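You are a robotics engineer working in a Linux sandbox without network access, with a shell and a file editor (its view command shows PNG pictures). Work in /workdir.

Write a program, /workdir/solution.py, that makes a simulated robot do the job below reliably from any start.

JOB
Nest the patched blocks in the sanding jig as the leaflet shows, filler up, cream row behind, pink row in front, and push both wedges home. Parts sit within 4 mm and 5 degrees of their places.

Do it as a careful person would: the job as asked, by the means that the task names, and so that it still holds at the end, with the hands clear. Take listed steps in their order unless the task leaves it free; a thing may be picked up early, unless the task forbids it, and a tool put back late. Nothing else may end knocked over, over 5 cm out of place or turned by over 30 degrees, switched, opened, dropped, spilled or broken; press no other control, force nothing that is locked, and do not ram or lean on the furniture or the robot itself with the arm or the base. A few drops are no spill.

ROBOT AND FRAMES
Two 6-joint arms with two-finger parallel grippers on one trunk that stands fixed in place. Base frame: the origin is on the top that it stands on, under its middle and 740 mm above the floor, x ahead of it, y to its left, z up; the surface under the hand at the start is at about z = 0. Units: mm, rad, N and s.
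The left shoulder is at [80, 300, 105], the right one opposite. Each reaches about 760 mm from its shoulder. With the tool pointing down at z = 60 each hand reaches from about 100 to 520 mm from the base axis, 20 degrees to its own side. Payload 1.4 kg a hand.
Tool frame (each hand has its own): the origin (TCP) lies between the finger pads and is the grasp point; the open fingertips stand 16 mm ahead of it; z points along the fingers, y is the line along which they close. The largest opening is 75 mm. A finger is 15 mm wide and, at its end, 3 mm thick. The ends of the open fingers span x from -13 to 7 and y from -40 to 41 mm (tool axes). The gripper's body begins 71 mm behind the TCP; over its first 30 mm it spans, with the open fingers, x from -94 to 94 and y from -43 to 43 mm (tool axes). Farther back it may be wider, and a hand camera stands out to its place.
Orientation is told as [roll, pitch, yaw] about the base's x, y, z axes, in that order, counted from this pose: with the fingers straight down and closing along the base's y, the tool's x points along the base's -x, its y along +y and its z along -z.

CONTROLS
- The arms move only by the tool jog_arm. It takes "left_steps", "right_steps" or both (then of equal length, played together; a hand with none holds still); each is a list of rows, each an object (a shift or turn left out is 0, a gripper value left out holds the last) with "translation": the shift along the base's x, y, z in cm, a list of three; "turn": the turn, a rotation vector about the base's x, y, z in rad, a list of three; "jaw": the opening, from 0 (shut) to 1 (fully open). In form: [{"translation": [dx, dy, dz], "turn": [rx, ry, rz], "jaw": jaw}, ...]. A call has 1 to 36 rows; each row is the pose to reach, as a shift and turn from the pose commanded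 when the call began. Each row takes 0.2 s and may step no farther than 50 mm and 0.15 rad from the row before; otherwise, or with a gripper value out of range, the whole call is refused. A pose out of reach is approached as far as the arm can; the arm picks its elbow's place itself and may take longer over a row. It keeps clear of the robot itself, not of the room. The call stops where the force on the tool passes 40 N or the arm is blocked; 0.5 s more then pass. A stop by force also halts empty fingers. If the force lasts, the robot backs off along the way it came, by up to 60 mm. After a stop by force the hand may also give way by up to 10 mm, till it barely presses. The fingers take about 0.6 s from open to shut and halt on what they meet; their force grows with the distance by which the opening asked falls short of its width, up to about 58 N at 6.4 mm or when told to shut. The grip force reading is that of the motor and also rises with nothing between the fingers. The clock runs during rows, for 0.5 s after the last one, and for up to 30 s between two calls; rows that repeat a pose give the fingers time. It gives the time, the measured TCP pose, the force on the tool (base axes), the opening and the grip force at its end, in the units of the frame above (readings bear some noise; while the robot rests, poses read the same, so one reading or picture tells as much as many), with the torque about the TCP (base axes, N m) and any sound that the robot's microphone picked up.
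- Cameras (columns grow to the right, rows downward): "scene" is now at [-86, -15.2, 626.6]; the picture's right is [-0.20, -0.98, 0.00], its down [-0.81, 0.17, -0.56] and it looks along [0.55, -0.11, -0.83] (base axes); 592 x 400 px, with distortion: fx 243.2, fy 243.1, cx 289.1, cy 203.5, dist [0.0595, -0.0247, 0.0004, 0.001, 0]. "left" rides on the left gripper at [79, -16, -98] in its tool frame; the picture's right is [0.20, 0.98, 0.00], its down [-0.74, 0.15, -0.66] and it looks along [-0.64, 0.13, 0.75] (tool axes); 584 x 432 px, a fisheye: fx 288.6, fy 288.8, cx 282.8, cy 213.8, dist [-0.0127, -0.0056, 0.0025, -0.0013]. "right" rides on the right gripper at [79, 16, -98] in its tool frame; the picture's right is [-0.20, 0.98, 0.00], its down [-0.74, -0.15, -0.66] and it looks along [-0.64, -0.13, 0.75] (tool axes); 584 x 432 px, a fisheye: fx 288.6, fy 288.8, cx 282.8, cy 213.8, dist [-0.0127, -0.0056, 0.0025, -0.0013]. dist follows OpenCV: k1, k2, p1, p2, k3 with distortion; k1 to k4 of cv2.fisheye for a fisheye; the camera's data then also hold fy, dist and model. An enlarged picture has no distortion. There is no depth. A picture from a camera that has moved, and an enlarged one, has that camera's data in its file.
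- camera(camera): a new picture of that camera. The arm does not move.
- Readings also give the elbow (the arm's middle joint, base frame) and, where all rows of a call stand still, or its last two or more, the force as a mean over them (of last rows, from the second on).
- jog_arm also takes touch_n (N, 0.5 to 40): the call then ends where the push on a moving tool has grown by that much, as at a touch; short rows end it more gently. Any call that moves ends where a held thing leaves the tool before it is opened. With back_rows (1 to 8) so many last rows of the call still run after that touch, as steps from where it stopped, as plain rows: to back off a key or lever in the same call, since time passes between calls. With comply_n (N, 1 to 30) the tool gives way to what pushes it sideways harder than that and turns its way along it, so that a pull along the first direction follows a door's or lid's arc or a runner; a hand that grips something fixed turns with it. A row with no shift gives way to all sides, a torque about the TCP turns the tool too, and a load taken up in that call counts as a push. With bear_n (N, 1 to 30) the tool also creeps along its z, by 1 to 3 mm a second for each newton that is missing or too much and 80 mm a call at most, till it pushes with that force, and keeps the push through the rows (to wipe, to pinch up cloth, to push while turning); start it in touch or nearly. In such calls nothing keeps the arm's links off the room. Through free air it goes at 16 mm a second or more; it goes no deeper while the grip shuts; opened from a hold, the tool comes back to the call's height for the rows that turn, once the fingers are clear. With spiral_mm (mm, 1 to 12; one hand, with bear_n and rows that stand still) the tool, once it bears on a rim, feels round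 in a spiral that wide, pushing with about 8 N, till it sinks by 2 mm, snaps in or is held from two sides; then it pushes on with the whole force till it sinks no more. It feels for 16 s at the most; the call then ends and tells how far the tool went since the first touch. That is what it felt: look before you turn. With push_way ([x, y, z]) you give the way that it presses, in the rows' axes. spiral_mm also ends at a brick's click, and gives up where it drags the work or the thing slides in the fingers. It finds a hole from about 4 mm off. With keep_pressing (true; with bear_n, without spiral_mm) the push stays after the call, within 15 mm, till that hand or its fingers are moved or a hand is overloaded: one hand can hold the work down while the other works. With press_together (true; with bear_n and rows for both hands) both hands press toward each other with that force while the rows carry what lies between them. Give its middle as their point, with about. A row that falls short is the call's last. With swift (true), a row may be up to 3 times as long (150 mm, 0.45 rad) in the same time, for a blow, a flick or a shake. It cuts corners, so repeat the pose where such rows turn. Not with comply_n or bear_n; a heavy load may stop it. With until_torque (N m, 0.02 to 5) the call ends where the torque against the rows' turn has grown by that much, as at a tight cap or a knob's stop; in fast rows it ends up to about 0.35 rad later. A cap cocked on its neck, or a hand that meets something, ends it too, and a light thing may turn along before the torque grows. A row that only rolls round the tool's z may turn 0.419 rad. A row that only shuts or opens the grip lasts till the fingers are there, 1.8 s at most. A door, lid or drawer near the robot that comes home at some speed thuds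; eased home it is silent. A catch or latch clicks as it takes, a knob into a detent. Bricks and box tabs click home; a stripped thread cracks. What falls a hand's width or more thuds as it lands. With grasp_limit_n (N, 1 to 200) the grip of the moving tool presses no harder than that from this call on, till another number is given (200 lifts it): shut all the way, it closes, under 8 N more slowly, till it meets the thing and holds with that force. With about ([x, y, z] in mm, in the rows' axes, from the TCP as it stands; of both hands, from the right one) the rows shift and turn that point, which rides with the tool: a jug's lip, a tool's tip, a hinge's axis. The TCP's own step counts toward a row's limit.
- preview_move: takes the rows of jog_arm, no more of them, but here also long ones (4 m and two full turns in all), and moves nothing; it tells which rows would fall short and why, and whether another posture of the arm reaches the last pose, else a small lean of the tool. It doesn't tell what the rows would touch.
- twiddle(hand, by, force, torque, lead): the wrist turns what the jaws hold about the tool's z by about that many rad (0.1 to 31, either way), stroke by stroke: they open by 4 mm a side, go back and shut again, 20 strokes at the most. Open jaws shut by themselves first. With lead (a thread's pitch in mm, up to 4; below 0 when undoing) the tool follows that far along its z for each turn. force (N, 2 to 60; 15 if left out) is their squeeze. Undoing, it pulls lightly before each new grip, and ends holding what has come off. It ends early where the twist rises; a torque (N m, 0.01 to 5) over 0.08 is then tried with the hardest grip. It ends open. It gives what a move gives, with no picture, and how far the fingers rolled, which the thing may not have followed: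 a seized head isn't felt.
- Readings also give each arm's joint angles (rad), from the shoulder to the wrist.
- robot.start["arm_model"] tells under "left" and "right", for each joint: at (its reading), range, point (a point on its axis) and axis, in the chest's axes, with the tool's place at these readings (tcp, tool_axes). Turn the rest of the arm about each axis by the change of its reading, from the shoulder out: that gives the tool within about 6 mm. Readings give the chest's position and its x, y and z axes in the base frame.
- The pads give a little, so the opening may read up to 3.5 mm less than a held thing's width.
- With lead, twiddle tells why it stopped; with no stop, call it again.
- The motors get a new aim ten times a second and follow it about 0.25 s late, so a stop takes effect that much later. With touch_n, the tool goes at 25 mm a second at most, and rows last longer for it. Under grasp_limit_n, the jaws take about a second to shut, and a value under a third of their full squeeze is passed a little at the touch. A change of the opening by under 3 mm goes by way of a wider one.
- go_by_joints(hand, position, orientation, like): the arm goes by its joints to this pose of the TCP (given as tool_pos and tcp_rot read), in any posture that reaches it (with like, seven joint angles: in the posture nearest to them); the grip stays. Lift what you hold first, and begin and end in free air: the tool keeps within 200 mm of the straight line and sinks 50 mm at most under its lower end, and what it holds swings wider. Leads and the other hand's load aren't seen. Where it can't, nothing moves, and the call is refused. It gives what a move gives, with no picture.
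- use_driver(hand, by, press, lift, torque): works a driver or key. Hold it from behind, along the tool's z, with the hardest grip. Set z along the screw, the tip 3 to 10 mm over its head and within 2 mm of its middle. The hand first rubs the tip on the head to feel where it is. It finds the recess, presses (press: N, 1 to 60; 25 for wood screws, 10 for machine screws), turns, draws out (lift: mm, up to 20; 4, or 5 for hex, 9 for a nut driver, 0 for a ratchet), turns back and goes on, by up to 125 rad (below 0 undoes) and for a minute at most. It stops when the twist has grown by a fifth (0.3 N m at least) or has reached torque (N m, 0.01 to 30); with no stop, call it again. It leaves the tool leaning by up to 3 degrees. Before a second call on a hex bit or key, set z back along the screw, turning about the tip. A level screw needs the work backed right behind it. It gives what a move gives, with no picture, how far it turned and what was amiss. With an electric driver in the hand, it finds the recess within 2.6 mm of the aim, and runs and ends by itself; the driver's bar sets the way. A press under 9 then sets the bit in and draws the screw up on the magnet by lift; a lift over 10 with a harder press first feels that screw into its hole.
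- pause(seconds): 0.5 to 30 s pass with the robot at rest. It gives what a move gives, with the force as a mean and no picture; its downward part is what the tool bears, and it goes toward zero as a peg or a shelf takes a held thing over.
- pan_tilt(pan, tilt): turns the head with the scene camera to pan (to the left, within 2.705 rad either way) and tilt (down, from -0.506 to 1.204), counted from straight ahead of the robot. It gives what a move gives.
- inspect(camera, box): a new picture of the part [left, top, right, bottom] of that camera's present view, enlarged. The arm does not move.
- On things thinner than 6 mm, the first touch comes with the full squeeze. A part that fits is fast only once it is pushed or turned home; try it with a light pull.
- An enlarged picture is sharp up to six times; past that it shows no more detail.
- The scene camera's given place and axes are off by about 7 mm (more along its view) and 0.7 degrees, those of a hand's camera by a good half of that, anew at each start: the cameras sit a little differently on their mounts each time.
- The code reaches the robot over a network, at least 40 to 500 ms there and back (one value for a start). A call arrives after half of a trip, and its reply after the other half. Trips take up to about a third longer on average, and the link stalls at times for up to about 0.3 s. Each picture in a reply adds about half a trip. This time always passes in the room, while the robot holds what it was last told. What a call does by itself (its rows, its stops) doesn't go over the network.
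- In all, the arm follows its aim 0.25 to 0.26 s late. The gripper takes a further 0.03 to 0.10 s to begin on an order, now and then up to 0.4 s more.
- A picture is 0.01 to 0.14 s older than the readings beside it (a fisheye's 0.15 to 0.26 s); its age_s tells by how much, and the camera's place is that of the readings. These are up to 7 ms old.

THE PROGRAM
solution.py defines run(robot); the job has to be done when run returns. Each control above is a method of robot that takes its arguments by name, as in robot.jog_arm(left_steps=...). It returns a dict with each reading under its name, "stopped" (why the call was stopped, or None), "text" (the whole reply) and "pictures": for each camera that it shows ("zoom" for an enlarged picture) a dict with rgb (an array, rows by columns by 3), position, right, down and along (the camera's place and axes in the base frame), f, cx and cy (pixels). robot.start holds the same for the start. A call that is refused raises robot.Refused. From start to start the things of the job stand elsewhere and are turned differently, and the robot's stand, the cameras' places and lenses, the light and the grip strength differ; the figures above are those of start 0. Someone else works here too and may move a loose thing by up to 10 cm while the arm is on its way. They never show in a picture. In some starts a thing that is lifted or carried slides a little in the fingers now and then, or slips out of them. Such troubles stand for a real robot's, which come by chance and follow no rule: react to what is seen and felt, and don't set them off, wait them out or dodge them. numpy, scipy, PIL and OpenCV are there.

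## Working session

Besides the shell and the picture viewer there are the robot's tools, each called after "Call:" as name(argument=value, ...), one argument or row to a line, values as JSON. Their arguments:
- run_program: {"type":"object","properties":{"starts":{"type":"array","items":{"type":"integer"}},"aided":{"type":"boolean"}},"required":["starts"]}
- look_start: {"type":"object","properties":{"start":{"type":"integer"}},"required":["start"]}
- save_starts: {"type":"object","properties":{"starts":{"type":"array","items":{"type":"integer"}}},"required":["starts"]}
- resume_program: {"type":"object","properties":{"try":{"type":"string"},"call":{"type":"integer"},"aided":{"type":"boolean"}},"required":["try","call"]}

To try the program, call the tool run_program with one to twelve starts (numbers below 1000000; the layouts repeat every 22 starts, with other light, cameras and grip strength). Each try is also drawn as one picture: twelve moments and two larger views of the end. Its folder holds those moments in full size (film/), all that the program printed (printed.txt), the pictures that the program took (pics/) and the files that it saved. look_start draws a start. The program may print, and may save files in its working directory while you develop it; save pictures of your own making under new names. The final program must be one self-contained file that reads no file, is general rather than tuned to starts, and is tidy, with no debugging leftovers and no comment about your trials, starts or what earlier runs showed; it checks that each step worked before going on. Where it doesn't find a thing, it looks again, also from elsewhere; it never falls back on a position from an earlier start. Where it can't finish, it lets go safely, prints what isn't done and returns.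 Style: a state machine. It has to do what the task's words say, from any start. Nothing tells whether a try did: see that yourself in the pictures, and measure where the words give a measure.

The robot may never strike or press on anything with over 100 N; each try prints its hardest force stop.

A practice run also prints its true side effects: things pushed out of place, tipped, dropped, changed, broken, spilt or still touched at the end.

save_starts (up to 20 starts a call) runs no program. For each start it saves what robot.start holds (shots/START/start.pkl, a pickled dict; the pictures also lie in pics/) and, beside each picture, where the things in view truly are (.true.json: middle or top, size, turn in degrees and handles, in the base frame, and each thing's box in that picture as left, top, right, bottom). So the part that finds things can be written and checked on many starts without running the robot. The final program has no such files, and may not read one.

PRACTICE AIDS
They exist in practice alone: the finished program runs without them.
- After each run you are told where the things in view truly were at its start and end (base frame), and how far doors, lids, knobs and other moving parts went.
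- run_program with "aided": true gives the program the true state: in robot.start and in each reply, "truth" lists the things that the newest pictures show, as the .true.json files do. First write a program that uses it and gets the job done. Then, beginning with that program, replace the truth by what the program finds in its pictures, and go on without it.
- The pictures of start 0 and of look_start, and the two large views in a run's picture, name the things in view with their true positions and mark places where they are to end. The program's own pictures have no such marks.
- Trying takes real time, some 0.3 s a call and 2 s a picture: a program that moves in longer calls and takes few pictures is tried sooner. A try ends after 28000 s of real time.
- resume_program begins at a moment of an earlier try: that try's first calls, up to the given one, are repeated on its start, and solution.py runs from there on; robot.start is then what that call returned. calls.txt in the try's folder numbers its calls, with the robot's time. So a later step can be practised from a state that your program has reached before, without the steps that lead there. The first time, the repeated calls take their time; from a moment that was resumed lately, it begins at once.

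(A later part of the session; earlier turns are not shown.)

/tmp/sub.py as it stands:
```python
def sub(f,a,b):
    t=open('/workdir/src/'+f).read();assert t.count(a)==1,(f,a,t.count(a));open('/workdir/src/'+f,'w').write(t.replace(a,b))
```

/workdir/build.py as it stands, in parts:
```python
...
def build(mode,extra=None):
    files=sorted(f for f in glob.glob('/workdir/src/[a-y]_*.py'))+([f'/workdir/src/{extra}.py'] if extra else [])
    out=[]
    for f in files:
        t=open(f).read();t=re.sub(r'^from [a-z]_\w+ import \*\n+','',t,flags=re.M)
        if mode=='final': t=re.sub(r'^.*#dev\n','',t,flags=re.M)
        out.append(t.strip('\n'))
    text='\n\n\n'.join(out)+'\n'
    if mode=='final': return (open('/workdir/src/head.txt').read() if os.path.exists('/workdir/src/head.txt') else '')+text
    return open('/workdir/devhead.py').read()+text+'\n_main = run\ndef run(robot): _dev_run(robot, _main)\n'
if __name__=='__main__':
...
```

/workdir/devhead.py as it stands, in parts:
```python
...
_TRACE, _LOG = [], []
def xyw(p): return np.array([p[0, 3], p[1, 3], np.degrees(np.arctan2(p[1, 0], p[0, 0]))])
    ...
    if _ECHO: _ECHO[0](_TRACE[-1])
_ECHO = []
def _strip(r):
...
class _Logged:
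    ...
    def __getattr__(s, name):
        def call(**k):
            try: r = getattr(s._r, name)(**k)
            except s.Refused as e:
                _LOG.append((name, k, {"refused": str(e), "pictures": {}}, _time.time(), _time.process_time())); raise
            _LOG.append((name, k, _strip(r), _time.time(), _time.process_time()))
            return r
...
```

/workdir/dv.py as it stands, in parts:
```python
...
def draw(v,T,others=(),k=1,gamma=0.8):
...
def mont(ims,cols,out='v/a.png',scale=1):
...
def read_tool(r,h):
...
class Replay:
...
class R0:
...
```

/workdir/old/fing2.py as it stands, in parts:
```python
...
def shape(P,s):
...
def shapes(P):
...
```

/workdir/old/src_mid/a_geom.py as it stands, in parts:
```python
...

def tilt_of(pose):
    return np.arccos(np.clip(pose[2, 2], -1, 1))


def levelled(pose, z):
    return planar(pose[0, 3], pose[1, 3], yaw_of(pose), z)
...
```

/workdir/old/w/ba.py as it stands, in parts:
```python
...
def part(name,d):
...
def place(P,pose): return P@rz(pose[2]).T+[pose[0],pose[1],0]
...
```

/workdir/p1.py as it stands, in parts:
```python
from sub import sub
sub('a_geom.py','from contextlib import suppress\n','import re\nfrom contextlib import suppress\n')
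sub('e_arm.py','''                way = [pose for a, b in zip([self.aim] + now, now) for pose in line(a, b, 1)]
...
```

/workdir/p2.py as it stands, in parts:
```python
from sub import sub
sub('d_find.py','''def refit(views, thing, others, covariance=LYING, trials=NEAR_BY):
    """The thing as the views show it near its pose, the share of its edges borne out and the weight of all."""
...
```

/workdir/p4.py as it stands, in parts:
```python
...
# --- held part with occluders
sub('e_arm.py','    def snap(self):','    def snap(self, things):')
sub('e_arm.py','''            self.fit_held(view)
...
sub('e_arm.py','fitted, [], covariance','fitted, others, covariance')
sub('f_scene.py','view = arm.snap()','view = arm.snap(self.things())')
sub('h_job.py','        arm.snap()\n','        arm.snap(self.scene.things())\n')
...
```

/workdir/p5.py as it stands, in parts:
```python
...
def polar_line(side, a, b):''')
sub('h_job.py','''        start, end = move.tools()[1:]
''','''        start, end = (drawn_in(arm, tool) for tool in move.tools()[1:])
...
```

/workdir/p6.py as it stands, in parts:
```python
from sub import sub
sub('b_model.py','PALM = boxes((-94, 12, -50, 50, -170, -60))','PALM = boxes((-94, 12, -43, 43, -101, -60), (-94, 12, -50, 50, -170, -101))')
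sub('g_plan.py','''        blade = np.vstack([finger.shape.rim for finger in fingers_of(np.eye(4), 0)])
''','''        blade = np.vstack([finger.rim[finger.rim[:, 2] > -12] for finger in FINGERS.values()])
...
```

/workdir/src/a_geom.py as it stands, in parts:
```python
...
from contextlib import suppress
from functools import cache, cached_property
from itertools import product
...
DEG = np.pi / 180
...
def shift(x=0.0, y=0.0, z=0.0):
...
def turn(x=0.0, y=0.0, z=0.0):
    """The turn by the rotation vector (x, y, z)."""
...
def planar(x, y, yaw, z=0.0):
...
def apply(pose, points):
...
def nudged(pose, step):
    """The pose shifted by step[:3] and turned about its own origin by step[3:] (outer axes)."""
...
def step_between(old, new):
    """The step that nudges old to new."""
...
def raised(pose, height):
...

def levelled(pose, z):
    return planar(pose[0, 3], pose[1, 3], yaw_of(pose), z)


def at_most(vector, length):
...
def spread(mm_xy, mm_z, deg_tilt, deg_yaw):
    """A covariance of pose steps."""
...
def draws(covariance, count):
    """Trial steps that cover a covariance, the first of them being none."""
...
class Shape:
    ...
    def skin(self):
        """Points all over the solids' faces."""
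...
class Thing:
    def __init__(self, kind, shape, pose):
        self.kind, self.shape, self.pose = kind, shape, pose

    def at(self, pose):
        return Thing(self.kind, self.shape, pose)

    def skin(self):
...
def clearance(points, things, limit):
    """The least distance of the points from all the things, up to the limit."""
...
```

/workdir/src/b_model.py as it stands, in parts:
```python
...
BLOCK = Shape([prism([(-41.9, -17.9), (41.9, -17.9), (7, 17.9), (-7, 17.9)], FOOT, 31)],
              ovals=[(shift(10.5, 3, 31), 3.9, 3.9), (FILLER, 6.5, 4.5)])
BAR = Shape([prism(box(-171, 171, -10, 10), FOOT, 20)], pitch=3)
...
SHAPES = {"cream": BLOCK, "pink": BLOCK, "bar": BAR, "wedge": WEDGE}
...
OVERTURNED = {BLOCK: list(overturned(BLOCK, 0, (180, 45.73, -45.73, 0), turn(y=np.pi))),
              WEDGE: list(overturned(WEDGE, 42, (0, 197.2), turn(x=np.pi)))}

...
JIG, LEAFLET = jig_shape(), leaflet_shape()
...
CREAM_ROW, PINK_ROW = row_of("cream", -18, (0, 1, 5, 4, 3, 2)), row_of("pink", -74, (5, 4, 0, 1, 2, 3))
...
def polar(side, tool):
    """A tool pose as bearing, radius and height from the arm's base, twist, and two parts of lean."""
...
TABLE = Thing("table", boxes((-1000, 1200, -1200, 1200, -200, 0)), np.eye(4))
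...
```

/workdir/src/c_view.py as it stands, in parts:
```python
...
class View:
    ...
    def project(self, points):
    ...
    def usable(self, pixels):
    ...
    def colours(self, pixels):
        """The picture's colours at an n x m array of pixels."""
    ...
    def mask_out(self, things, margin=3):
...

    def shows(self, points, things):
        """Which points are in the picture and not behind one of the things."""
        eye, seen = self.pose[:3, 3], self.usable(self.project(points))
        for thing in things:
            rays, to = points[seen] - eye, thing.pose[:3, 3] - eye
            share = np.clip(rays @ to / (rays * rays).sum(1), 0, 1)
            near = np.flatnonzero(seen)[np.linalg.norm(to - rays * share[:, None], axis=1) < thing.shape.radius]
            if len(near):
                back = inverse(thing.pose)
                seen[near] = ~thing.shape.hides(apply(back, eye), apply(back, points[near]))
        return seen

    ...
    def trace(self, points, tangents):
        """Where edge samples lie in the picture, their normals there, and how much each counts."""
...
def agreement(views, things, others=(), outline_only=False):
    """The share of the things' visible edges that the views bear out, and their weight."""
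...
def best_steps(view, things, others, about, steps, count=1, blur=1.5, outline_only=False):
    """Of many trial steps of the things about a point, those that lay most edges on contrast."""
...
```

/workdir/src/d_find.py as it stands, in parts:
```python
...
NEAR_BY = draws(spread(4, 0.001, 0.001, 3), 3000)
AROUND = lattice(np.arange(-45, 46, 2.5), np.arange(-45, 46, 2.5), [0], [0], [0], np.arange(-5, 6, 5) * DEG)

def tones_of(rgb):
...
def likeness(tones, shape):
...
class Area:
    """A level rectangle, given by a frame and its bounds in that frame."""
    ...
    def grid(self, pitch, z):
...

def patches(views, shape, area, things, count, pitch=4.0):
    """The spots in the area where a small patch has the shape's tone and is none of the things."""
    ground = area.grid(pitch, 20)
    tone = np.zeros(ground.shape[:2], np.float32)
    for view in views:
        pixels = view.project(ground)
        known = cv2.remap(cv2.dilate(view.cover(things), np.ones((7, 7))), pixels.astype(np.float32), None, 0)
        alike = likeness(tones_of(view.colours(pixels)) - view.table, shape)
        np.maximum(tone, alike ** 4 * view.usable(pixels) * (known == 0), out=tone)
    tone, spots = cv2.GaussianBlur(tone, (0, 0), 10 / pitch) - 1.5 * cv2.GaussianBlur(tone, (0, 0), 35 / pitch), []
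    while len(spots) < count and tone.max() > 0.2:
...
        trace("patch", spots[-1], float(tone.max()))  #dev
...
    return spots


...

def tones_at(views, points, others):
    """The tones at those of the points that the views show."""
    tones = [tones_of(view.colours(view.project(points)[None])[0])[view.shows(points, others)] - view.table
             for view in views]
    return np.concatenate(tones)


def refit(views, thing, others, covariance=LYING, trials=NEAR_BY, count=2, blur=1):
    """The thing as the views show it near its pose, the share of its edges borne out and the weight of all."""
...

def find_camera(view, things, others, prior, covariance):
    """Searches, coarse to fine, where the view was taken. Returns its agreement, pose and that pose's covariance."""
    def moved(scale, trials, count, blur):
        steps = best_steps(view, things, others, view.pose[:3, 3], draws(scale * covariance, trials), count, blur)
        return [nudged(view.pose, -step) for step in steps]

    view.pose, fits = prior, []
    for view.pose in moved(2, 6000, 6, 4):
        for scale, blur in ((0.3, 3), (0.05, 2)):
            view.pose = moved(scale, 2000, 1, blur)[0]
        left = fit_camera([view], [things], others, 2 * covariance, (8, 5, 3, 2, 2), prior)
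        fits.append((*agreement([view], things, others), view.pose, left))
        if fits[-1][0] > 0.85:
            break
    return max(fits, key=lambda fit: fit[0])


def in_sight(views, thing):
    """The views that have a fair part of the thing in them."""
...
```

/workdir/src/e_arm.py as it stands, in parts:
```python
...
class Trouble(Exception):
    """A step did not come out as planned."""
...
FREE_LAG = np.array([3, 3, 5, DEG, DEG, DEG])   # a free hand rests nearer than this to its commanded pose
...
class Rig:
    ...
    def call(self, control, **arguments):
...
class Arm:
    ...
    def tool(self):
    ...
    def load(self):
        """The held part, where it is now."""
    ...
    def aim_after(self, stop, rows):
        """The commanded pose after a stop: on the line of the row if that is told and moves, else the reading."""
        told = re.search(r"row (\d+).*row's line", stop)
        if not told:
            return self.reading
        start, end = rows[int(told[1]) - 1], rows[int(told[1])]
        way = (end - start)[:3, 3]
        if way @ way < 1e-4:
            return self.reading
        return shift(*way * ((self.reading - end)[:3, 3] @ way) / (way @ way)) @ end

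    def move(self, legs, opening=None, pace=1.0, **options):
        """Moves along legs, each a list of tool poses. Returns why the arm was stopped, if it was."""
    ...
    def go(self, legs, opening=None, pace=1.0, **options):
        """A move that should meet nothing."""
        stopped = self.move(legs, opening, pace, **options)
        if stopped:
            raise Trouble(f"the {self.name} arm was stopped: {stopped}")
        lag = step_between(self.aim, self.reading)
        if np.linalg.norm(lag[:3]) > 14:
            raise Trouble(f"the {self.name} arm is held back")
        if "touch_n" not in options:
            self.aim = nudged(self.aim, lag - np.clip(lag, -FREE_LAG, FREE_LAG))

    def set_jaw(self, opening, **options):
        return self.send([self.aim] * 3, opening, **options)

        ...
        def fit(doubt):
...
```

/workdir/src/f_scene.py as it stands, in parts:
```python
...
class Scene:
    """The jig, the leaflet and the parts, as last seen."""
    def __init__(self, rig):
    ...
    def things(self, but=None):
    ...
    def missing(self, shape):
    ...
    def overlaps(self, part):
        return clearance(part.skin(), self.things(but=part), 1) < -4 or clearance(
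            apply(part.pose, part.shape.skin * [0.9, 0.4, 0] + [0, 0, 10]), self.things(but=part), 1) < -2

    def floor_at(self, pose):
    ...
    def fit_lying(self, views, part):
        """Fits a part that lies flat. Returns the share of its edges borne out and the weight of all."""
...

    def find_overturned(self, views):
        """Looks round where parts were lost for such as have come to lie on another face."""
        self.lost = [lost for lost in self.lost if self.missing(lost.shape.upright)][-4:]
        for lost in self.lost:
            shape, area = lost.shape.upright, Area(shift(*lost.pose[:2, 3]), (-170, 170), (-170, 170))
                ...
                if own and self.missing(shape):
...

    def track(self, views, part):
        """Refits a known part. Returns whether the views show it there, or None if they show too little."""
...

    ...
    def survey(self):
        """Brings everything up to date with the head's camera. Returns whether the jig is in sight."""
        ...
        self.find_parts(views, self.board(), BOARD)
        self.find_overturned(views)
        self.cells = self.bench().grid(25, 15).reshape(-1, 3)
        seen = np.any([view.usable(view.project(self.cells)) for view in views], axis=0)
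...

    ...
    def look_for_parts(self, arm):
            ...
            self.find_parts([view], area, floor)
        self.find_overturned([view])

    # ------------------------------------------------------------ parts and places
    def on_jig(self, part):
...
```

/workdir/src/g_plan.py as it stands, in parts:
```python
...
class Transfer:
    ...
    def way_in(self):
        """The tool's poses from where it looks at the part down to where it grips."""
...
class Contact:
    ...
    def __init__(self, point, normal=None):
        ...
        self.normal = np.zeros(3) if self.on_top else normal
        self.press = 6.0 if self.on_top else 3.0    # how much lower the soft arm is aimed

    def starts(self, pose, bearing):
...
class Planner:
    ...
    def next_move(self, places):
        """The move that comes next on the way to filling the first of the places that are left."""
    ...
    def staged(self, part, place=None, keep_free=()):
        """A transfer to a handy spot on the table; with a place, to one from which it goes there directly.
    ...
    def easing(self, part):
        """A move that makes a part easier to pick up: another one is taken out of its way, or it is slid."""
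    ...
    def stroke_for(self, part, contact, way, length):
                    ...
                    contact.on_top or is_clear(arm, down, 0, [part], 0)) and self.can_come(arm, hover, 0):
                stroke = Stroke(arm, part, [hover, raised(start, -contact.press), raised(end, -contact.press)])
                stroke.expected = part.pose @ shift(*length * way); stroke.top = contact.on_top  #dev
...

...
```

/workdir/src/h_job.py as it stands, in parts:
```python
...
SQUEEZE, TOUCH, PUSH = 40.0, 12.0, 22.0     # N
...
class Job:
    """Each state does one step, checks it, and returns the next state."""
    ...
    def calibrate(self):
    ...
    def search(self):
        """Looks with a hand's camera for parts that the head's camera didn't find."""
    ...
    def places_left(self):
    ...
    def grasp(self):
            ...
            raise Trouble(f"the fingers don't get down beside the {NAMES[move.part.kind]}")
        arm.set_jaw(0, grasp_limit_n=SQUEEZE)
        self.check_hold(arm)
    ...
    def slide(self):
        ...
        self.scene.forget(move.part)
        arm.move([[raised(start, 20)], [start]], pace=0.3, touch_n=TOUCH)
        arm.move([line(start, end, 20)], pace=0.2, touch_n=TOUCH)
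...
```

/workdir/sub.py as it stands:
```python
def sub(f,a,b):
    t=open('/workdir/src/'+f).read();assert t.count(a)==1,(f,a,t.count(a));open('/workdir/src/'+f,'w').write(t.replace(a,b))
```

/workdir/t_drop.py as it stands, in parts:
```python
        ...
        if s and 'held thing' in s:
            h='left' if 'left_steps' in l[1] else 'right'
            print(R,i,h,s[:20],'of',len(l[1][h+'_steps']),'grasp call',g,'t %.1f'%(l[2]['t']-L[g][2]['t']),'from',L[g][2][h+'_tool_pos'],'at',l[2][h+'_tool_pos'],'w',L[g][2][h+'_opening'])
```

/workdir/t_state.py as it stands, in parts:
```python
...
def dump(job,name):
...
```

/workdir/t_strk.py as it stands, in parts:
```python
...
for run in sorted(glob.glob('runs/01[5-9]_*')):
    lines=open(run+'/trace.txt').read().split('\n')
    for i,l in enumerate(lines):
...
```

```bash
cd /workdir && cat > ed1.py <<'E'
from sub import sub
sub('f_scene.py','''        return clearance(part.skin(), self.things(but=part), 1) < -4 or clearance(
            apply(part.pose, part.shape.skin * [0.9, 0.4, 0] + [0, 0, 10]), self.things(but=part), 1) < -2
''','''        return clearance(np.vstack([part.skin(), apply(part.pose, part.shape.inside)]), self.things(but=part), 1) < -4
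''')
sub('f_scene.py','''        self.find_overturned([view])
''','')
sub('e_arm.py','''        """The commanded pose after a stop: on the line of the row if that is told and moves, else the reading."""''',
'''        """The commanded pose after a stop: the reading, put on the line of the row if that is told and near."""''')
sub('e_arm.py','''        way = (end - start)[:3, 3]
        if way @ way < 1e-4:
            return self.reading
        return shift(*way * ((self.reading - end)[:3, 3] @ way) / (way @ way)) @ end
''','''        way, ahead = (end - start)[:3, 3], (end - self.reading)[:3, 3]
        aside = ahead - way * (ahead @ way) / (way @ way + 1e-9)
        return shift(*aside) @ self.reading if way @ way > 1e-4 and np.linalg.norm(aside) < 4.5 else self.reading
''')
sub('e_arm.py','''        if np.linalg.norm(lag[:3]) > 14:
            raise Trouble(f"the {self.name} arm is held back")
        if "touch_n" not in options:
            self.aim = nudged(self.aim, lag - np.clip(lag, -FREE_LAG, FREE_LAG))
''','''        if "touch_n" not in options:
            self.aim = nudged(self.aim, lag - np.clip(lag, -FREE_LAG, FREE_LAG))
        if np.linalg.norm(lag[:3]) > 14:
            raise Trouble(f"the {self.name} arm is held back")
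''')
sub('g_plan.py','''        self.press = 6.0 if self.on_top else 3.0    # how much lower the soft arm is aimed
''','''
    def pressed(self, tool):
        """The tool, aimed so much lower that the soft arm keeps the touch; it is softer the more the tool leans."""
        return raised(tool, -18 + 12 * tool[2, 2] ** 2 if self.on_top else -3)
''')
sub('g_plan.py','raised(start, -contact.press), raised(end, -contact.press)','contact.pressed(start), contact.pressed(end)')
sub('h_job.py','''        arm.move([[raised(start, 20)], [start]], pace=0.3, touch_n=TOUCH)''','''        arm.move([[raised(start, 25)], [start]], pace=0.3, touch_n=TOUCH)''')
E
python3 ed1.py; python3 - <<'E'
t=open('/workdir/devhead.py').read()
t=t.replace('''        def call(**k):
            try:''','''        def call(**k):
            if _time.time() - _LOG[0][3] > _CAP[0]: raise RuntimeError("real time cap")
            try:''').replace("_ECHO = []","_ECHO, _CAP = [], [4200]")
open('/workdir/devhead.py','w').write(t)
import pickle,glob
for f in sorted(glob.glob('/workdir/runs/017*/log.pkl')):
    L=pickle.load(open(f,'rb'));print(f[14:-8],len(L),round(L[0][3]%100000),round(L[-1][3]-L[0][3]),round(L[-1][4]-L[0][4]),L[-1][2].get('t'))
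E
cat > t_over.py <<'E'
from t_state import *
job=Job(Replay('runs/018_start16',20));sc=job.scene;keep=[];old=Scene.tiles
def tiles(self,whole): keep[:]=old(self,whole);return list(keep)
Scene.tiles=tiles
job.calibrate();job.survey();print([(p.kind,xyw(sc.on_jig(p)).round().tolist()) for p in sc.parts])
for v in keep: del v.smooth
pickle.dump(dict(views=keep,jig=sc.jig.pose,leaflet=sc.leaflet.pose,parts=[(p.kind,p.pose) for p in sc.parts]),open(f'st/over2.pkl','wb'))
E
python3 t_over.py
```

```text
017_start11 368 1716 1375 142 None
017_start12 463 1762 1542 154 None
017_start14 397 1715 1389 155 None
017_start15 799 1736 3065 514 None
017_start16 966 1716 4044 883 None
017_start17 399 1756 1460 136 None
017_start18 348 1736 1286 117 None
017_start19 675 1759 2287 295 None
017_start5 348 1734 1319 120 None
017_start6 355 1761 1392 130 None
017_start8 407 1736 1483 158 None
017_start9 287 1715 936 114 NoneTraceback (most recent call last):
  File "/workdir/t_over.py", line 5, in <module>
    job.calibrate();job.survey();print([(p.kind,xyw(sc.on_jig(p)).round().tolist()) for p in sc.parts])
    ~~~~~~~~~~~~~^^
  File "/workdir/src/h_job.py", line 84, in calibrate
    raise Trouble(f"the {arm.name} hand's camera doesn't show the fingers")
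e_arm.Trouble: the left hand's camera doesn't show the fingers
```

```bash
cd /workdir && ls runs/018_start16/pics/*.png | head -8; python3 - <<'E'
import pickle
L=pickle.load(open('/workdir/runs/018_start16/log.pkl','rb'));print([(l[0],list(l[2]['pictures'])) for l in L[:13]])
E
```

```text
runs/018_start16/pics/1001_right.png
runs/018_start16/pics/1004_left.png
runs/018_start16/pics/1006_left.png
runs/018_start16/pics/1008_left.png
runs/018_start16/pics/1012_right.png
runs/018_start16/pics/1017_left.png
runs/018_start16/pics/1020_left.png
runs/018_start16/pics/1022_left.png
[('start', []), ('jog_arm', []), ('camera', ['left']), ('jog_arm', []), ('camera', ['left']), ('jog_arm', []), ('camera', ['right']), ('jog_arm', []), ('camera', ['right']), ('jog_arm', []), ('jog_arm', []), ('camera', ['scene']), ('inspect', ['zoom'])]
```

```bash
cd /workdir && ls runs/018_start16/pics/*.png | xargs -n1 basename | sort -n | awk '{printf "%s ", $0}' | cut -c1-260; ls runs/018_start16/pics/*.png | wc -l; ls runs/017_start5/pics/*.png | xargs -n1 basename | sort -n | head -6
```

```text
551_left.png 553_left.png 555_right.png 557_right.png 560_scene.png 561_zoom.png 562_zoom.png 563_zoom.png 564_zoom.png 565_zoom.png 566_zoom.png 567_zoom.png 568_zoom.png 569_zoom.png 571_left.png 573_left.png 575_left.png 580_right.png 584_left.png 586_left.
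314
000_left.png
000_right.png
000_scene.png
002_left.png
004_left.png
007_right.png
```

```bash
cd /workdir && sed -i "s/^    k=3$/    k=len(L[0][2]['pictures'])/" dv.py && sed -i 's/\[\], \[4200\]/[], [3000]/' devhead.py && python3 t_over.py | tail -1 && cat > t_over2.py <<'E'
from dv import *
def stored(f):
    d=pickle.load(open(f,'rb'));job=Job(R0);sc=job.scene;sc.jig=Thing('jig',JIG,d['jig']);sc.leaflet=Thing('leaflet',LEAFLET,d['leaflet']);sc.parts=[Thing(k,SHAPES[k],p) for k,p in d['parts']]
    for v in d['views']: v.smooth=cv2.GaussianBlur(v.rgb.astype(np.float32),(0,0),0.6)
    return job,sc,d['views']
if __name__=='__main__':
    job,sc,views=stored('st/over2.pkl');ims=[]
    for yaw in (54,-126):
        p=Thing(None,OVERTURNED[BLOCK][3],planar(306,-121,yaw*DEG));own=in_sight(views,p)
        ims.append(draw(own[0],[p],sc.things(),k=3)[200:700,1100:1700])
        f=refit(own,p,sc.things());print(xyw(f[0].pose),f[1:]);ims.append(draw(own[0],[f[0]],sc.things(),k=3)[200:700,1100:1700])
    mont(ims,2)
    sc.lost=[Thing('cream',BLOCK,shift(290,-100))];t=time.time();sc.find_overturned(views);print(time.time()-t)
E
python3 t_over2.py
```

```text
[('bar', [-281.0, 6.0, 89.0]), ('wedge', [80.0, -253.0, -92.0]), ('wedge', [-353.0, -282.0, 36.0]), ('pink', [-234.0, -319.0, -86.0]), ('pink', [-27.0, 440.0, -170.0]), ('pink', [-97.0, -385.0, -24.0]), ('pink', [5.0, -270.0, 98.0]), ('cream', [-388.0, 244.0, -119.0]), ('pink', [-316.0, 278.0, 61.0]), ('pink', [-419.0, 349.0, 60.0]), ('bar', [-48.0, -1.0, 90.0]), ('cream', [-19.0, -125.0, -90.0]), ('cream', [-18.0, -76.0, 90.0])]
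[ 308.32 -121.59   54.  ] (np.float64(0.892105260155051), np.float64(276.76517458018566))
[ 308.32 -121.59 -125.98] (np.float64(0.9872669652353482), np.float64(235.60761872168172))
[-1] patch [332. -98.] 0.45
[-1] patch [ 296. -142.] 0.34
[-1] patch [ 120. -174.] 0.21
[-1] likeliest 5 [ 338.86 -138.72   52.55] 0.88 157.48 36.84
[-1] likeliest 5 [ 338.37 -140.03 -173.16] 0.65 142.38 -0.03
[-1] likeliest 5 [368.61 -52.28 125.55] 0.60 134.72 -6.11
[-1] likeliest 3 [368.69 -50.48 -36.66] 0.62 237.34 -7.98
[-1] likeliest 5 [ 338.85 -138.71   52.65] 0.90 133.83 33.53
[-1] likeliest 2 [ 346.   -110.1  -101.42] 0.60 60.57 -3.00
[-1] likeliest 2 [ 303.73 -152.32  -39.26] 0.58 145.16 -10.31
[-1] likeliest 0 [ 300.86 -141.89  101.94] 0.59 216.38 -12.95
[-1] likeliest 5 [ 171.57 -136.67  -68.9 ] 0.77 144.88 17.55
[-1] likeliest 5 [ 170.95 -136.17  156.8 ] 0.69 111.03 4.21
[-1] likeliest 3 [ 175.58 -144.4   138.56] 0.63 77.72 -1.68
[-1] likeliest 2 [ 175.56 -144.39  -41.45] 0.62 77.73 -2.67
41.53083062171936
```

```bash
cd /workdir && cat > ed1.py <<'E'
from sub import sub
t=open('/workdir/src/d_find.py').read()
a=t.index('def patches(');b=t.index('def tones_at(')
t=t[:a]+'''def patches(views, shape, area, count, pitch=4.0):
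    """The spots in the area where a small patch has the shape's tone."""
    ground = area.grid(pitch, 20)
    tone = np.zeros(ground.shape[:2], np.float32)
    for view in views:
        pixels = view.project(ground)
        alike = likeness(tones_of(view.colours(pixels)) - view.table, shape)
        np.maximum(tone, alike ** 4 * view.usable(pixels), out=tone)
    tone, spots = cv2.GaussianBlur(tone, (0, 0), 10 / pitch) - 1.5 * cv2.GaussianBlur(tone, (0, 0), 35 / pitch), []
    while len(spots) < count and tone.max() > 0.2:
        spots.append(ground[np.unravel_index(tone.argmax(), tone.shape)][:2])
        trace("patch", spots[-1], float(tone.max()))  #dev
        tone[np.linalg.norm(ground[..., :2] - spots[-1], axis=-1) < 50] = 0
    return spots


def merit(share, shown):
    """How well a thing explains the edges in some views, for choosing between unlike shapes."""
    return shown * (share - 0.65)


def guesses(views, shapes, pose, count):
    """The shapes, lying anyhow about the pose, where they roughly fit the view that shows most there."""
    view = max(views, key=lambda view: view.usable(view.project(AROUND[:, :3] + pose[:3, 3])).sum())
    things = [Thing(None, shape, pose @ turn(z=yaw * 15 * DEG)) for shape in shapes for yaw in range(24)]
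    for thing in things:
        thing.pose = nudged(thing.pose, best_steps(view, [thing], [], pose[:3, 3], AROUND)[0])
    return sorted(things, key=lambda thing: -merit(*agreement([view], [thing])))[:count]


'''+t[b:]
open('/workdir/src/d_find.py','w').write(t)
sub('d_find.py','np.arange(-45, 46, 2.5), np.arange(-45, 46, 2.5)','np.arange(-42, 43, 3), np.arange(-42, 43, 3)')
t=open('/workdir/src/f_scene.py').read()
a=t.index('    def find_overturned(');b=t.index('    def track(')
t=t[:a]+'''    def find_overturned(self, views, lost):
        """Looks round where a part was lost whether it has come to lie on another face."""
        shape, blanked = lost.shape.upright, [view.without(self.parts) for view in views]
        for spot in patches(blanked, shape, Area(shift(*lost.pose[:2, 3]), (-170, 170), (-170, 170)), 3):
            near = guesses(blanked, [shape] + OVERTURNED[shape], shift(*spot, self.floor_at(shift(*spot))), 14)
            fits = [refit(own, part, self.things()) for part in near if (own := in_sight(views, part))]
            fits = [(merit(share, shown), part) for part, share, shown in fits
                    if share > 0.8 and shown > 30 and not self.overlaps(part)]
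            for m, part in fits: trace("overturned", ([shape] + OVERTURNED[shape]).index(part.shape), xyw(part.pose), m)  #dev
            if fits:
                part = max(fits, key=lambda fit: fit[0])[1]
                if not part.shape.is_upright:
                    part.kind = lost.kind
                    self.parts.append(part)
                return

'''+t[b:]
open('/workdir/src/f_scene.py','w').write(t)
sub('f_scene.py','''        self.find_overturned(views)
''','''        for lost in self.lost[:-4:-1]:
            if lost.shape.upright in OVERTURNED and self.missing(lost.shape.upright):
                self.find_overturned(views, lost)
        self.lost = [lost for lost in self.lost if self.missing(lost.shape.upright)]
''')
sub('c_view.py','''    def shows(self, points, things):''','''    def without(self, things):
        """The same view with the things masked out."""
        view = copy(self)
        view.masked = self.masked.copy()
        view.mask_out(things)
        return view

    def shows(self, points, things):''')
sub('a_geom.py','from functools','from copy import copy\nfrom functools')
E
python3 ed1.py; cat > t_x.py <<'E'
from t_over2 import *
job,sc,views=stored('st/over2.pkl')
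t=time.time();sc.find_overturned(views,Thing('cream',BLOCK,shift(290,-100)));print(time.time()-t)
m=job.planner.staged(sc.parts[-1]) or job.planner.easing(sc.parts[-1]);print(m,m and (m.part.kind,xyw(m.part.pose),getattr(m,'tilts',None),getattr(m,'opening',None)))
ims=[]
for pl in CREAM_ROW[:2]:
    p=Thing(None,BLOCK,sc.jig.pose@pl.pose);own=in_sight(views,p);print(len(own),sc.overlaps(p),sc.fit_lying(own,p),xyw(sc.on_jig(p)),sc.overlaps(p));ims.append(draw(own[0],[p],sc.things()))
mont(ims,2)
E
python3 t_x.py
```

```text
[-1] patch [332. -98.] 0.45
[-1] patch [ 296. -142.] 0.34
[-1] patch [ 120. -174.] 0.21
[-1] overturned 4 [ 308.31 -121.56 -126.14] 79.45
11.011528491973877
<g_plan.Stroke object at 0x7f43f94ae3c0> ('cream', array([ 308.31, -121.56, -126.14]), None, None)
2 False (np.float64(0.72484400737337), np.float64(208.23947411799287)) [-18.04 124.92  90.15] False
2 False (np.float64(0.42564205400996463), np.float64(189.05159725409163)) [-20.34  73.03 -89.14] False
```

View /workdir/v/a.png

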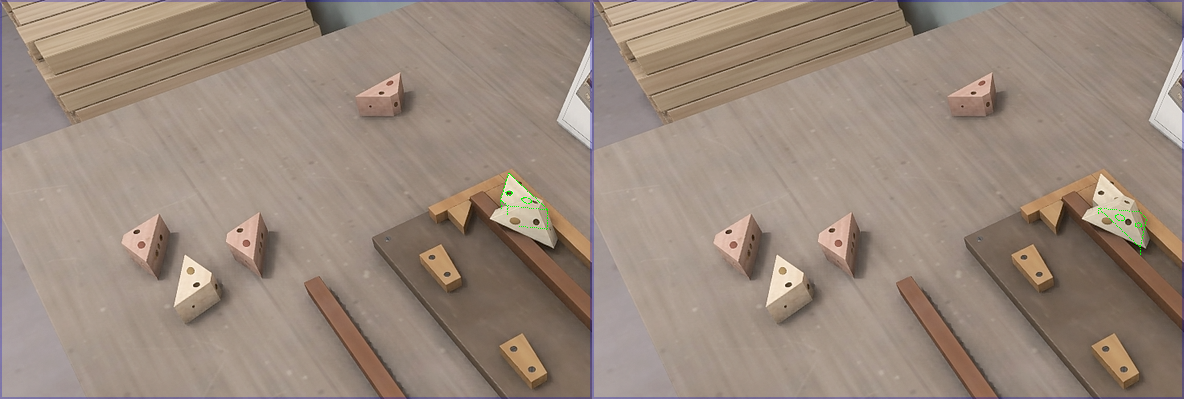

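```bash
cd /workdir && cat > t_x.py <<'E'
from dv import *
import re
for f in sorted(glob.glob('runs/01[3-7]*/log.pkl')):
    L=pickle.load(open(f,'rb'));tr=open(f[:-7]+'trace.txt').read().split('\n')
    for n,l in enumerate(L):
        s=l[2].get('stopped')
        if not s or "left the tool" not in s: continue
        h='left' if 'left_steps' in l[1] else 'right';k=int(re.search(r'row (\d+)',s)[1])
        g=max(m for m in range(n) if L[m][1].get('grasp_limit_n'))
        st=[x for x in tr if 'STATE' in x and int(x[1:x.index(']')])<n][-1].split()[-1];pl=[x for x in tr if 'PLAN' in x and int(x[1:x.index(']')])<n][-1]
        T=read_tool(l[2],h);G=read_tool(L[g][2],h);cnt=sum(1 for m in L[:n] if m[1].get('grasp_limit_n'))
        tt=lambda m:float(re.search(r'^t: ([\d.]+)',m[2]['text'],re.M)[1])
        print(f[5:-8],n,st,'grasp#',cnt,re.search(r'(left|right) (\w+) \[',pl)[2],'row',k,'/',len(l[1][h+'_steps']),'dt %.1f'%(tt(l)-tt(L[g])),'moved',(T-G)[:3,3].round(),'lean %.0f'%(np.arccos(-T[2,2])/DEG))
E
python3 t_x.py
```

```text
015_start2 125 carry grasp# 6 cream row 22 / 26 dt 7.9 moved [ 23. 255.  56.] lean 14
015_start2 175 grasp grasp# 9 pink row 8 / 8 dt 2.2 moved [ 0.  1. 41.] lean 15
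016_start16 633 carry grasp# 21 pink row 15 / 36 dt 6.7 moved [-117.  181.   72.] lean 3
016_start3 469 grasp grasp# 20 wedge row 8 / 8 dt 2.6 moved [-0. -1. 42.] lean 10
016_start5 374 grasp grasp# 12 pink row 8 / 8 dt 2.3 moved [ 1. -1. 40.] lean 6
016_start9 42 carry grasp# 1 bar row 7 / 17 dt 5.2 moved [82. 29. 54.] lean 13
017_start14 88 grasp grasp# 4 cream row 8 / 8 dt 2.5 moved [ 1.  0. 43.] lean 42
017_start14 117 grasp grasp# 6 cream row 8 / 8 dt 2.2 moved [-0.  0. 44.] lean 13
017_start15 565 carry grasp# 20 pink row 16 / 19 dt 16.5 moved [301. 136.  76.] lean 11
017_start16 433 grasp grasp# 11 cream row 8 / 8 dt 2.6 moved [ 1.  1. 42.] lean 32
017_start16 498 grasp grasp# 15 cream row 8 / 8 dt 3.1 moved [ 0.  0. 44.] lean 33
017_start17 60 grasp grasp# 2 cream row 8 / 8 dt 2.8 moved [ 2. -0. 44.] lean 2
017_start17 247 grasp grasp# 13 pink row 8 / 8 dt 2.2 moved [-2. -0. 37.] lean 7
```

```bash
cd /workdir && cat > ed1.py <<'E'
from sub import sub
t=open('/workdir/src/f_scene.py').read()
a=t.index('    def find_overturned(');b=t.index('    def track(')
t=t[:a]+'''    def find_fallen(self, views, lost):
        """Looks round where a part was lost whether it has come to lie on another face, or perched on something."""
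        shape, blanked = lost.shape.upright, [view.without(self.parts) for view in views]
        for spot in patches(blanked, shape, Area(shift(*lost.pose[:2, 3]), (-170, 170), (-170, 170)), 3):
            near = guesses(blanked, [shape, *OVERTURNED[shape]], shift(*spot, self.floor_at(shift(*spot))), 14)
            for fit in (refit, self.fit_perched):
                fits = [fit(own, part, self.things()) for part in near if (own := in_sight(views, part))]
                fits = [(merit(share, shown), part) for part, share, shown in fits
                        if share > 0.8 and shown > 30 and not self.overlaps(part)]
                for m, part in fits: trace("fallen", [shape, *OVERTURNED[shape]].index(part.shape), step_between(np.eye(4), self.on_jig(part)) * U, tilt_of(part.pose) / DEG, m)  #dev
                if fits:
                    part = max(fits, key=lambda fit: fit[0])[1]
                    part.kind, part.redness = lost.kind, lost.redness
                    self.parts.append(part)
                    return

    def fit_perched(self, views, part, others):
        """Fits the part at any slant, and moves it along the line of sight till it rests on something."""
        for scale in (1, 0.3):
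            part, share, shown = refit(views, part, others, 4 * PERCHED, scale * ANY_SLANT, 3, 1 + scale)
        sight = at_most(part.pose[:3, 3] - views[0].pose[:3, 3], 1)
        trials = (part.at(shift(*mm * sight) @ part.pose) for mm in range(-50, 50))
        return next((trial for trial in trials if clearance(trial.skin(), others + [TABLE], 2) < 0), part), share, shown

'''+t[b:]
open('/workdir/src/f_scene.py','w').write(t)
sub('f_scene.py','''            if lost.shape.upright in OVERTURNED and self.missing(lost.shape.upright):
                self.find_overturned(views, lost)
''','''            if self.missing(lost.shape.upright):
                self.find_fallen(views, lost)
''')
sub('b_model.py',', turn(x=np.pi)))}',', turn(x=np.pi))), BAR: []}')
sub('d_find.py','''AROUND =''','''PERCHED = spread(4, 4, 10, 6)
ANY_SLANT = draws(PERCHED, 12000)
AROUND =''')
sub('a_geom.py','''def levelled(''','''def tilt_of(pose):
    return np.arccos(min(1.0, pose[2, 2]))


def levelled(''')
sub('a_geom.py','''        self.kind, self.shape, self.pose = kind, shape, pose

    def at(self, pose):
        return Thing(self.kind, self.shape, pose)
''','''        self.kind, self.shape, self.pose, self.redness = kind, shape, pose, redness

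    def at(self, pose):
        return Thing(self.kind, self.shape, pose, self.redness)
''')
sub('a_geom.py','def __init__(self, kind, shape, pose):','def __init__(self, kind, shape, pose, redness=0.0):')
E
python3 ed1.py; cat > t_x.py <<'E'
from t_over2 import *
job,sc,views=stored('st/over2.pkl')
sc.parts.append(Thing('cream',BLOCK,sc.jig.pose@CREAM_ROW[0].pose))
t=time.time();sc.find_fallen(views,Thing('cream',BLOCK,sc.jig.pose@CREAM_ROW[1].pose));print(time.time()-t)
p=sc.parts[-1];print(apply(p.pose,[0,0,15.5]))
mont([draw(v,[p],sc.things(),k=2) for v in in_sight(views,p)],1,scale=0.7)
m=job.planner.next_move(job.places_left());print(m,m and (m.part.kind,xyw(sc.on_jig(m.part)),m.place and m.place.name,m.opening,m.arm.name,polar(m.arm.side,m.way_in()[2])))
E
python3 t_x.py
```

```text
[-1] patch [569.01 114.13] 0.29
[-1] patch [733.01  42.13] 0.22
[-1] fallen 0 [-39.61  67.34  48.66  26.26  -3.78 -60.97] 25.27 58.06
20.27149987220764
[540.12 129.83  62.67]
<g_plan.Transfer object at 0x7fdb1ff6dd90> ('cream', array([-39.61,  67.34, -60.03]), None, 51.8, 'left', array([ -0.35, 500.62,  83.22,   1.62,  -0.41,  -0.17]))
```

View /workdir/v/a.png

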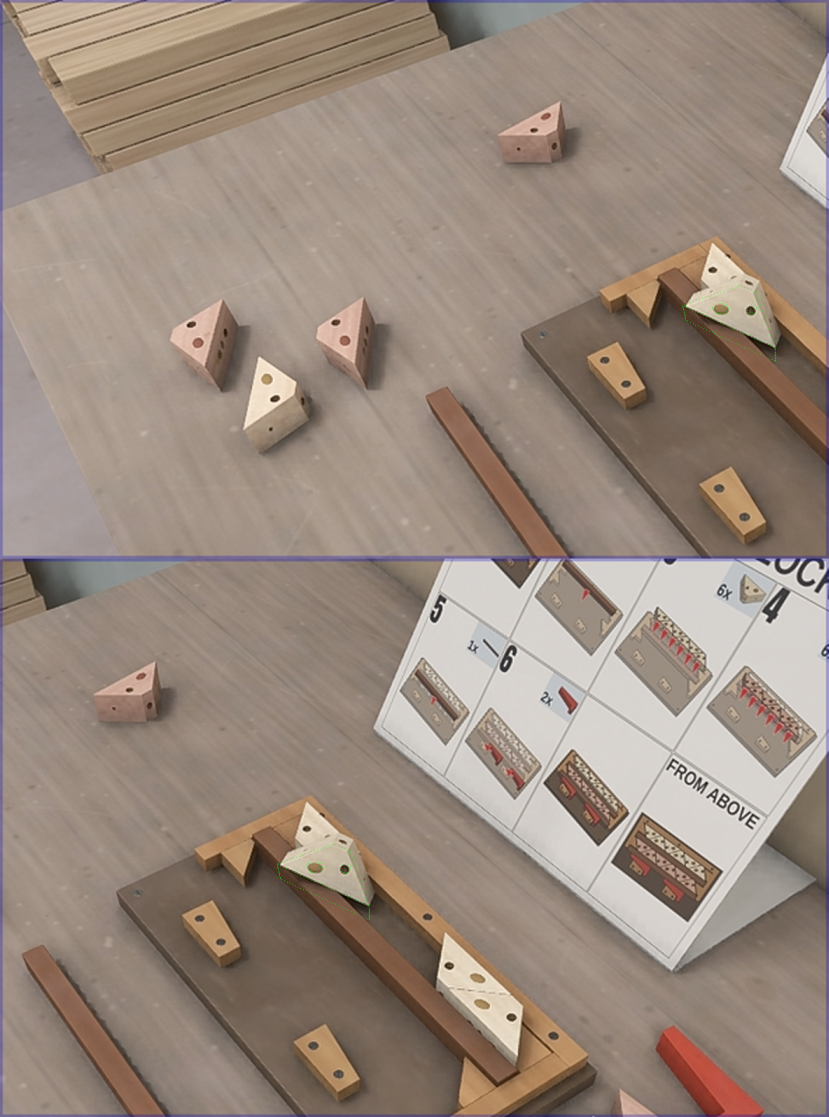

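```bash
cd /workdir && cat > ed1.py <<'E'
from sub import sub
t=open('/workdir/src/f_scene.py').read()
a=t.index('    def fit_perched(');b=t.index('    def track(')
t=t[:a]+t[b:]
t=t.replace('for fit in (refit, self.fit_perched):','for fit in (refit, fit_perched):')
open('/workdir/src/f_scene.py','w').write(t)
sub('d_find.py','''def find_camera(''','''def fit_perched(views, thing, others):
    """Like refit, but at any slant; the thing is then moved along the line of sight till it rests on something.

    A top face looks the same at two mirrored slants, so both are tried.
    """
    thing = refit(views, thing, others, 4 * PERCHED, ANY_SLANT, 3, 2)[0]
    top = thing.pose @ shift(z=thing.shape.height)
    sight = at_most(top[:3, 3] - views[0].pose[:3, 3], 1)
    top[:3, :3] = (np.eye(3) - 2 * np.outer(sight, sight)) @ top[:3, :3] * [1, 1, -1]
    fits = [refit(views, start, others, 4 * PERCHED, 0.3 * ANY_SLANT)
            for start in (thing, thing.at(top @ shift(z=-thing.shape.height)))]
    thing, share, shown = max(fits, key=lambda fit: merit(*fit[1:]))
    trials = (thing.at(shift(*mm * sight) @ thing.pose) for mm in range(-50, 50))
    return next((trial for trial in trials if clearance(trial.skin(), others + [TABLE], 2) < -1), thing), share, shown


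def find_camera(''')
E
python3 ed1.py; python3 t_x.py
```

```text
[-1] patch [569.01 114.13] 0.29
[-1] patch [733.01  42.13] 0.22
[-1] fallen 0 [-16.04  96.51  46.08  72.28 -14.56 -54.53] 70.47 59.52
25.067426204681396
[569.42 133.71  51.26]Traceback (most recent call last):
  File "/workdir/t_x.py", line 7, in <module>
    m=job.planner.next_move(job.places_left());print(m,m and (m.part.kind,xyw(sc.on_jig(m.part)),m.place and m.place.name,m.opening,m.arm.name,polar(m.arm.side,m.way_in()[2])))
                                                                                                                          ^^^^^^^^^
AttributeError: 'Stroke' object has no attribute 'opening'
```

```bash
cd /workdir && cat > t_y.py <<'E'
from t_over2 import *
job,sc,views=stored('st/over2.pkl')
sc.parts.append(Thing('cream',BLOCK,sc.jig.pose@CREAM_ROW[0].pose));R=[]
for ax in range(-40,41,20):
  for ay in range(-40,41,20):
    p=Thing('cream',BLOCK,shift(555,115,40)@turn(ax*DEG,ay*DEG)@turn(z=-135*DEG)@shift(z=-15.5));own=in_sight(views,p)
    f,a,b=refit(own,p,sc.things(),4*PERCHED,0.3*ANY_SLANT);R.append((merit(a,b),a,b,f))
R.sort(key=lambda r:-r[0])
for m,a,b,f in R[:6]: print(m,a,b,apply(f.pose,[0,0,15.5]),tilt_of(f.pose)/DEG,f.pose[:3,2],clearance(f.skin(),sc.things(),20))
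v=in_sight(views,f)[1];u=v.project(np.array([[555,115,40.]]))[0]*5
mont([draw(v,[r[3]],sc.things(),k=5)[int(u[1])-250:int(u[1])+250,int(u[0])-250:int(u[0])+250] for r in R[:2]],2)
E
python3 t_y.py
```

```text
8.412424977233298 0.7445306253696912 88.99152993364761 [554.72 121.38  44.15] 40.430881563275754 [0.46 0.46 0.76] -8.770677274620486
0.5153428537771962 0.6524376752137918 211.40751272421699 [558.57 113.61  39.76] 44.0529323845796 [ 0.04 -0.69  0.72] -8.04262721895509
-1.3464138570957602 0.5961764484961144 25.01532915379172 [556.33 115.1   41.17] 40.37536898381241 [0.64 0.07 0.76] -8.376894350869861
-3.1448338863175938 0.6050539927219241 69.96914913622595 [552.59 115.93  38.56] 56.21357364920213 [0.52 0.65 0.56] -8.99156074488962
-6.340651610119991 0.5853411963371277 98.06323734629888 [558.94 113.55  41.68] 46.973892483969884 [ 0.66 -0.3   0.68] -5.3299845234791405
-7.463235719486188 0.6114195756094707 193.4461799574774 [556.17 119.89  38.7 ] 48.22122305325265 [-0.24 -0.71  0.67] -8.484840310822687
```

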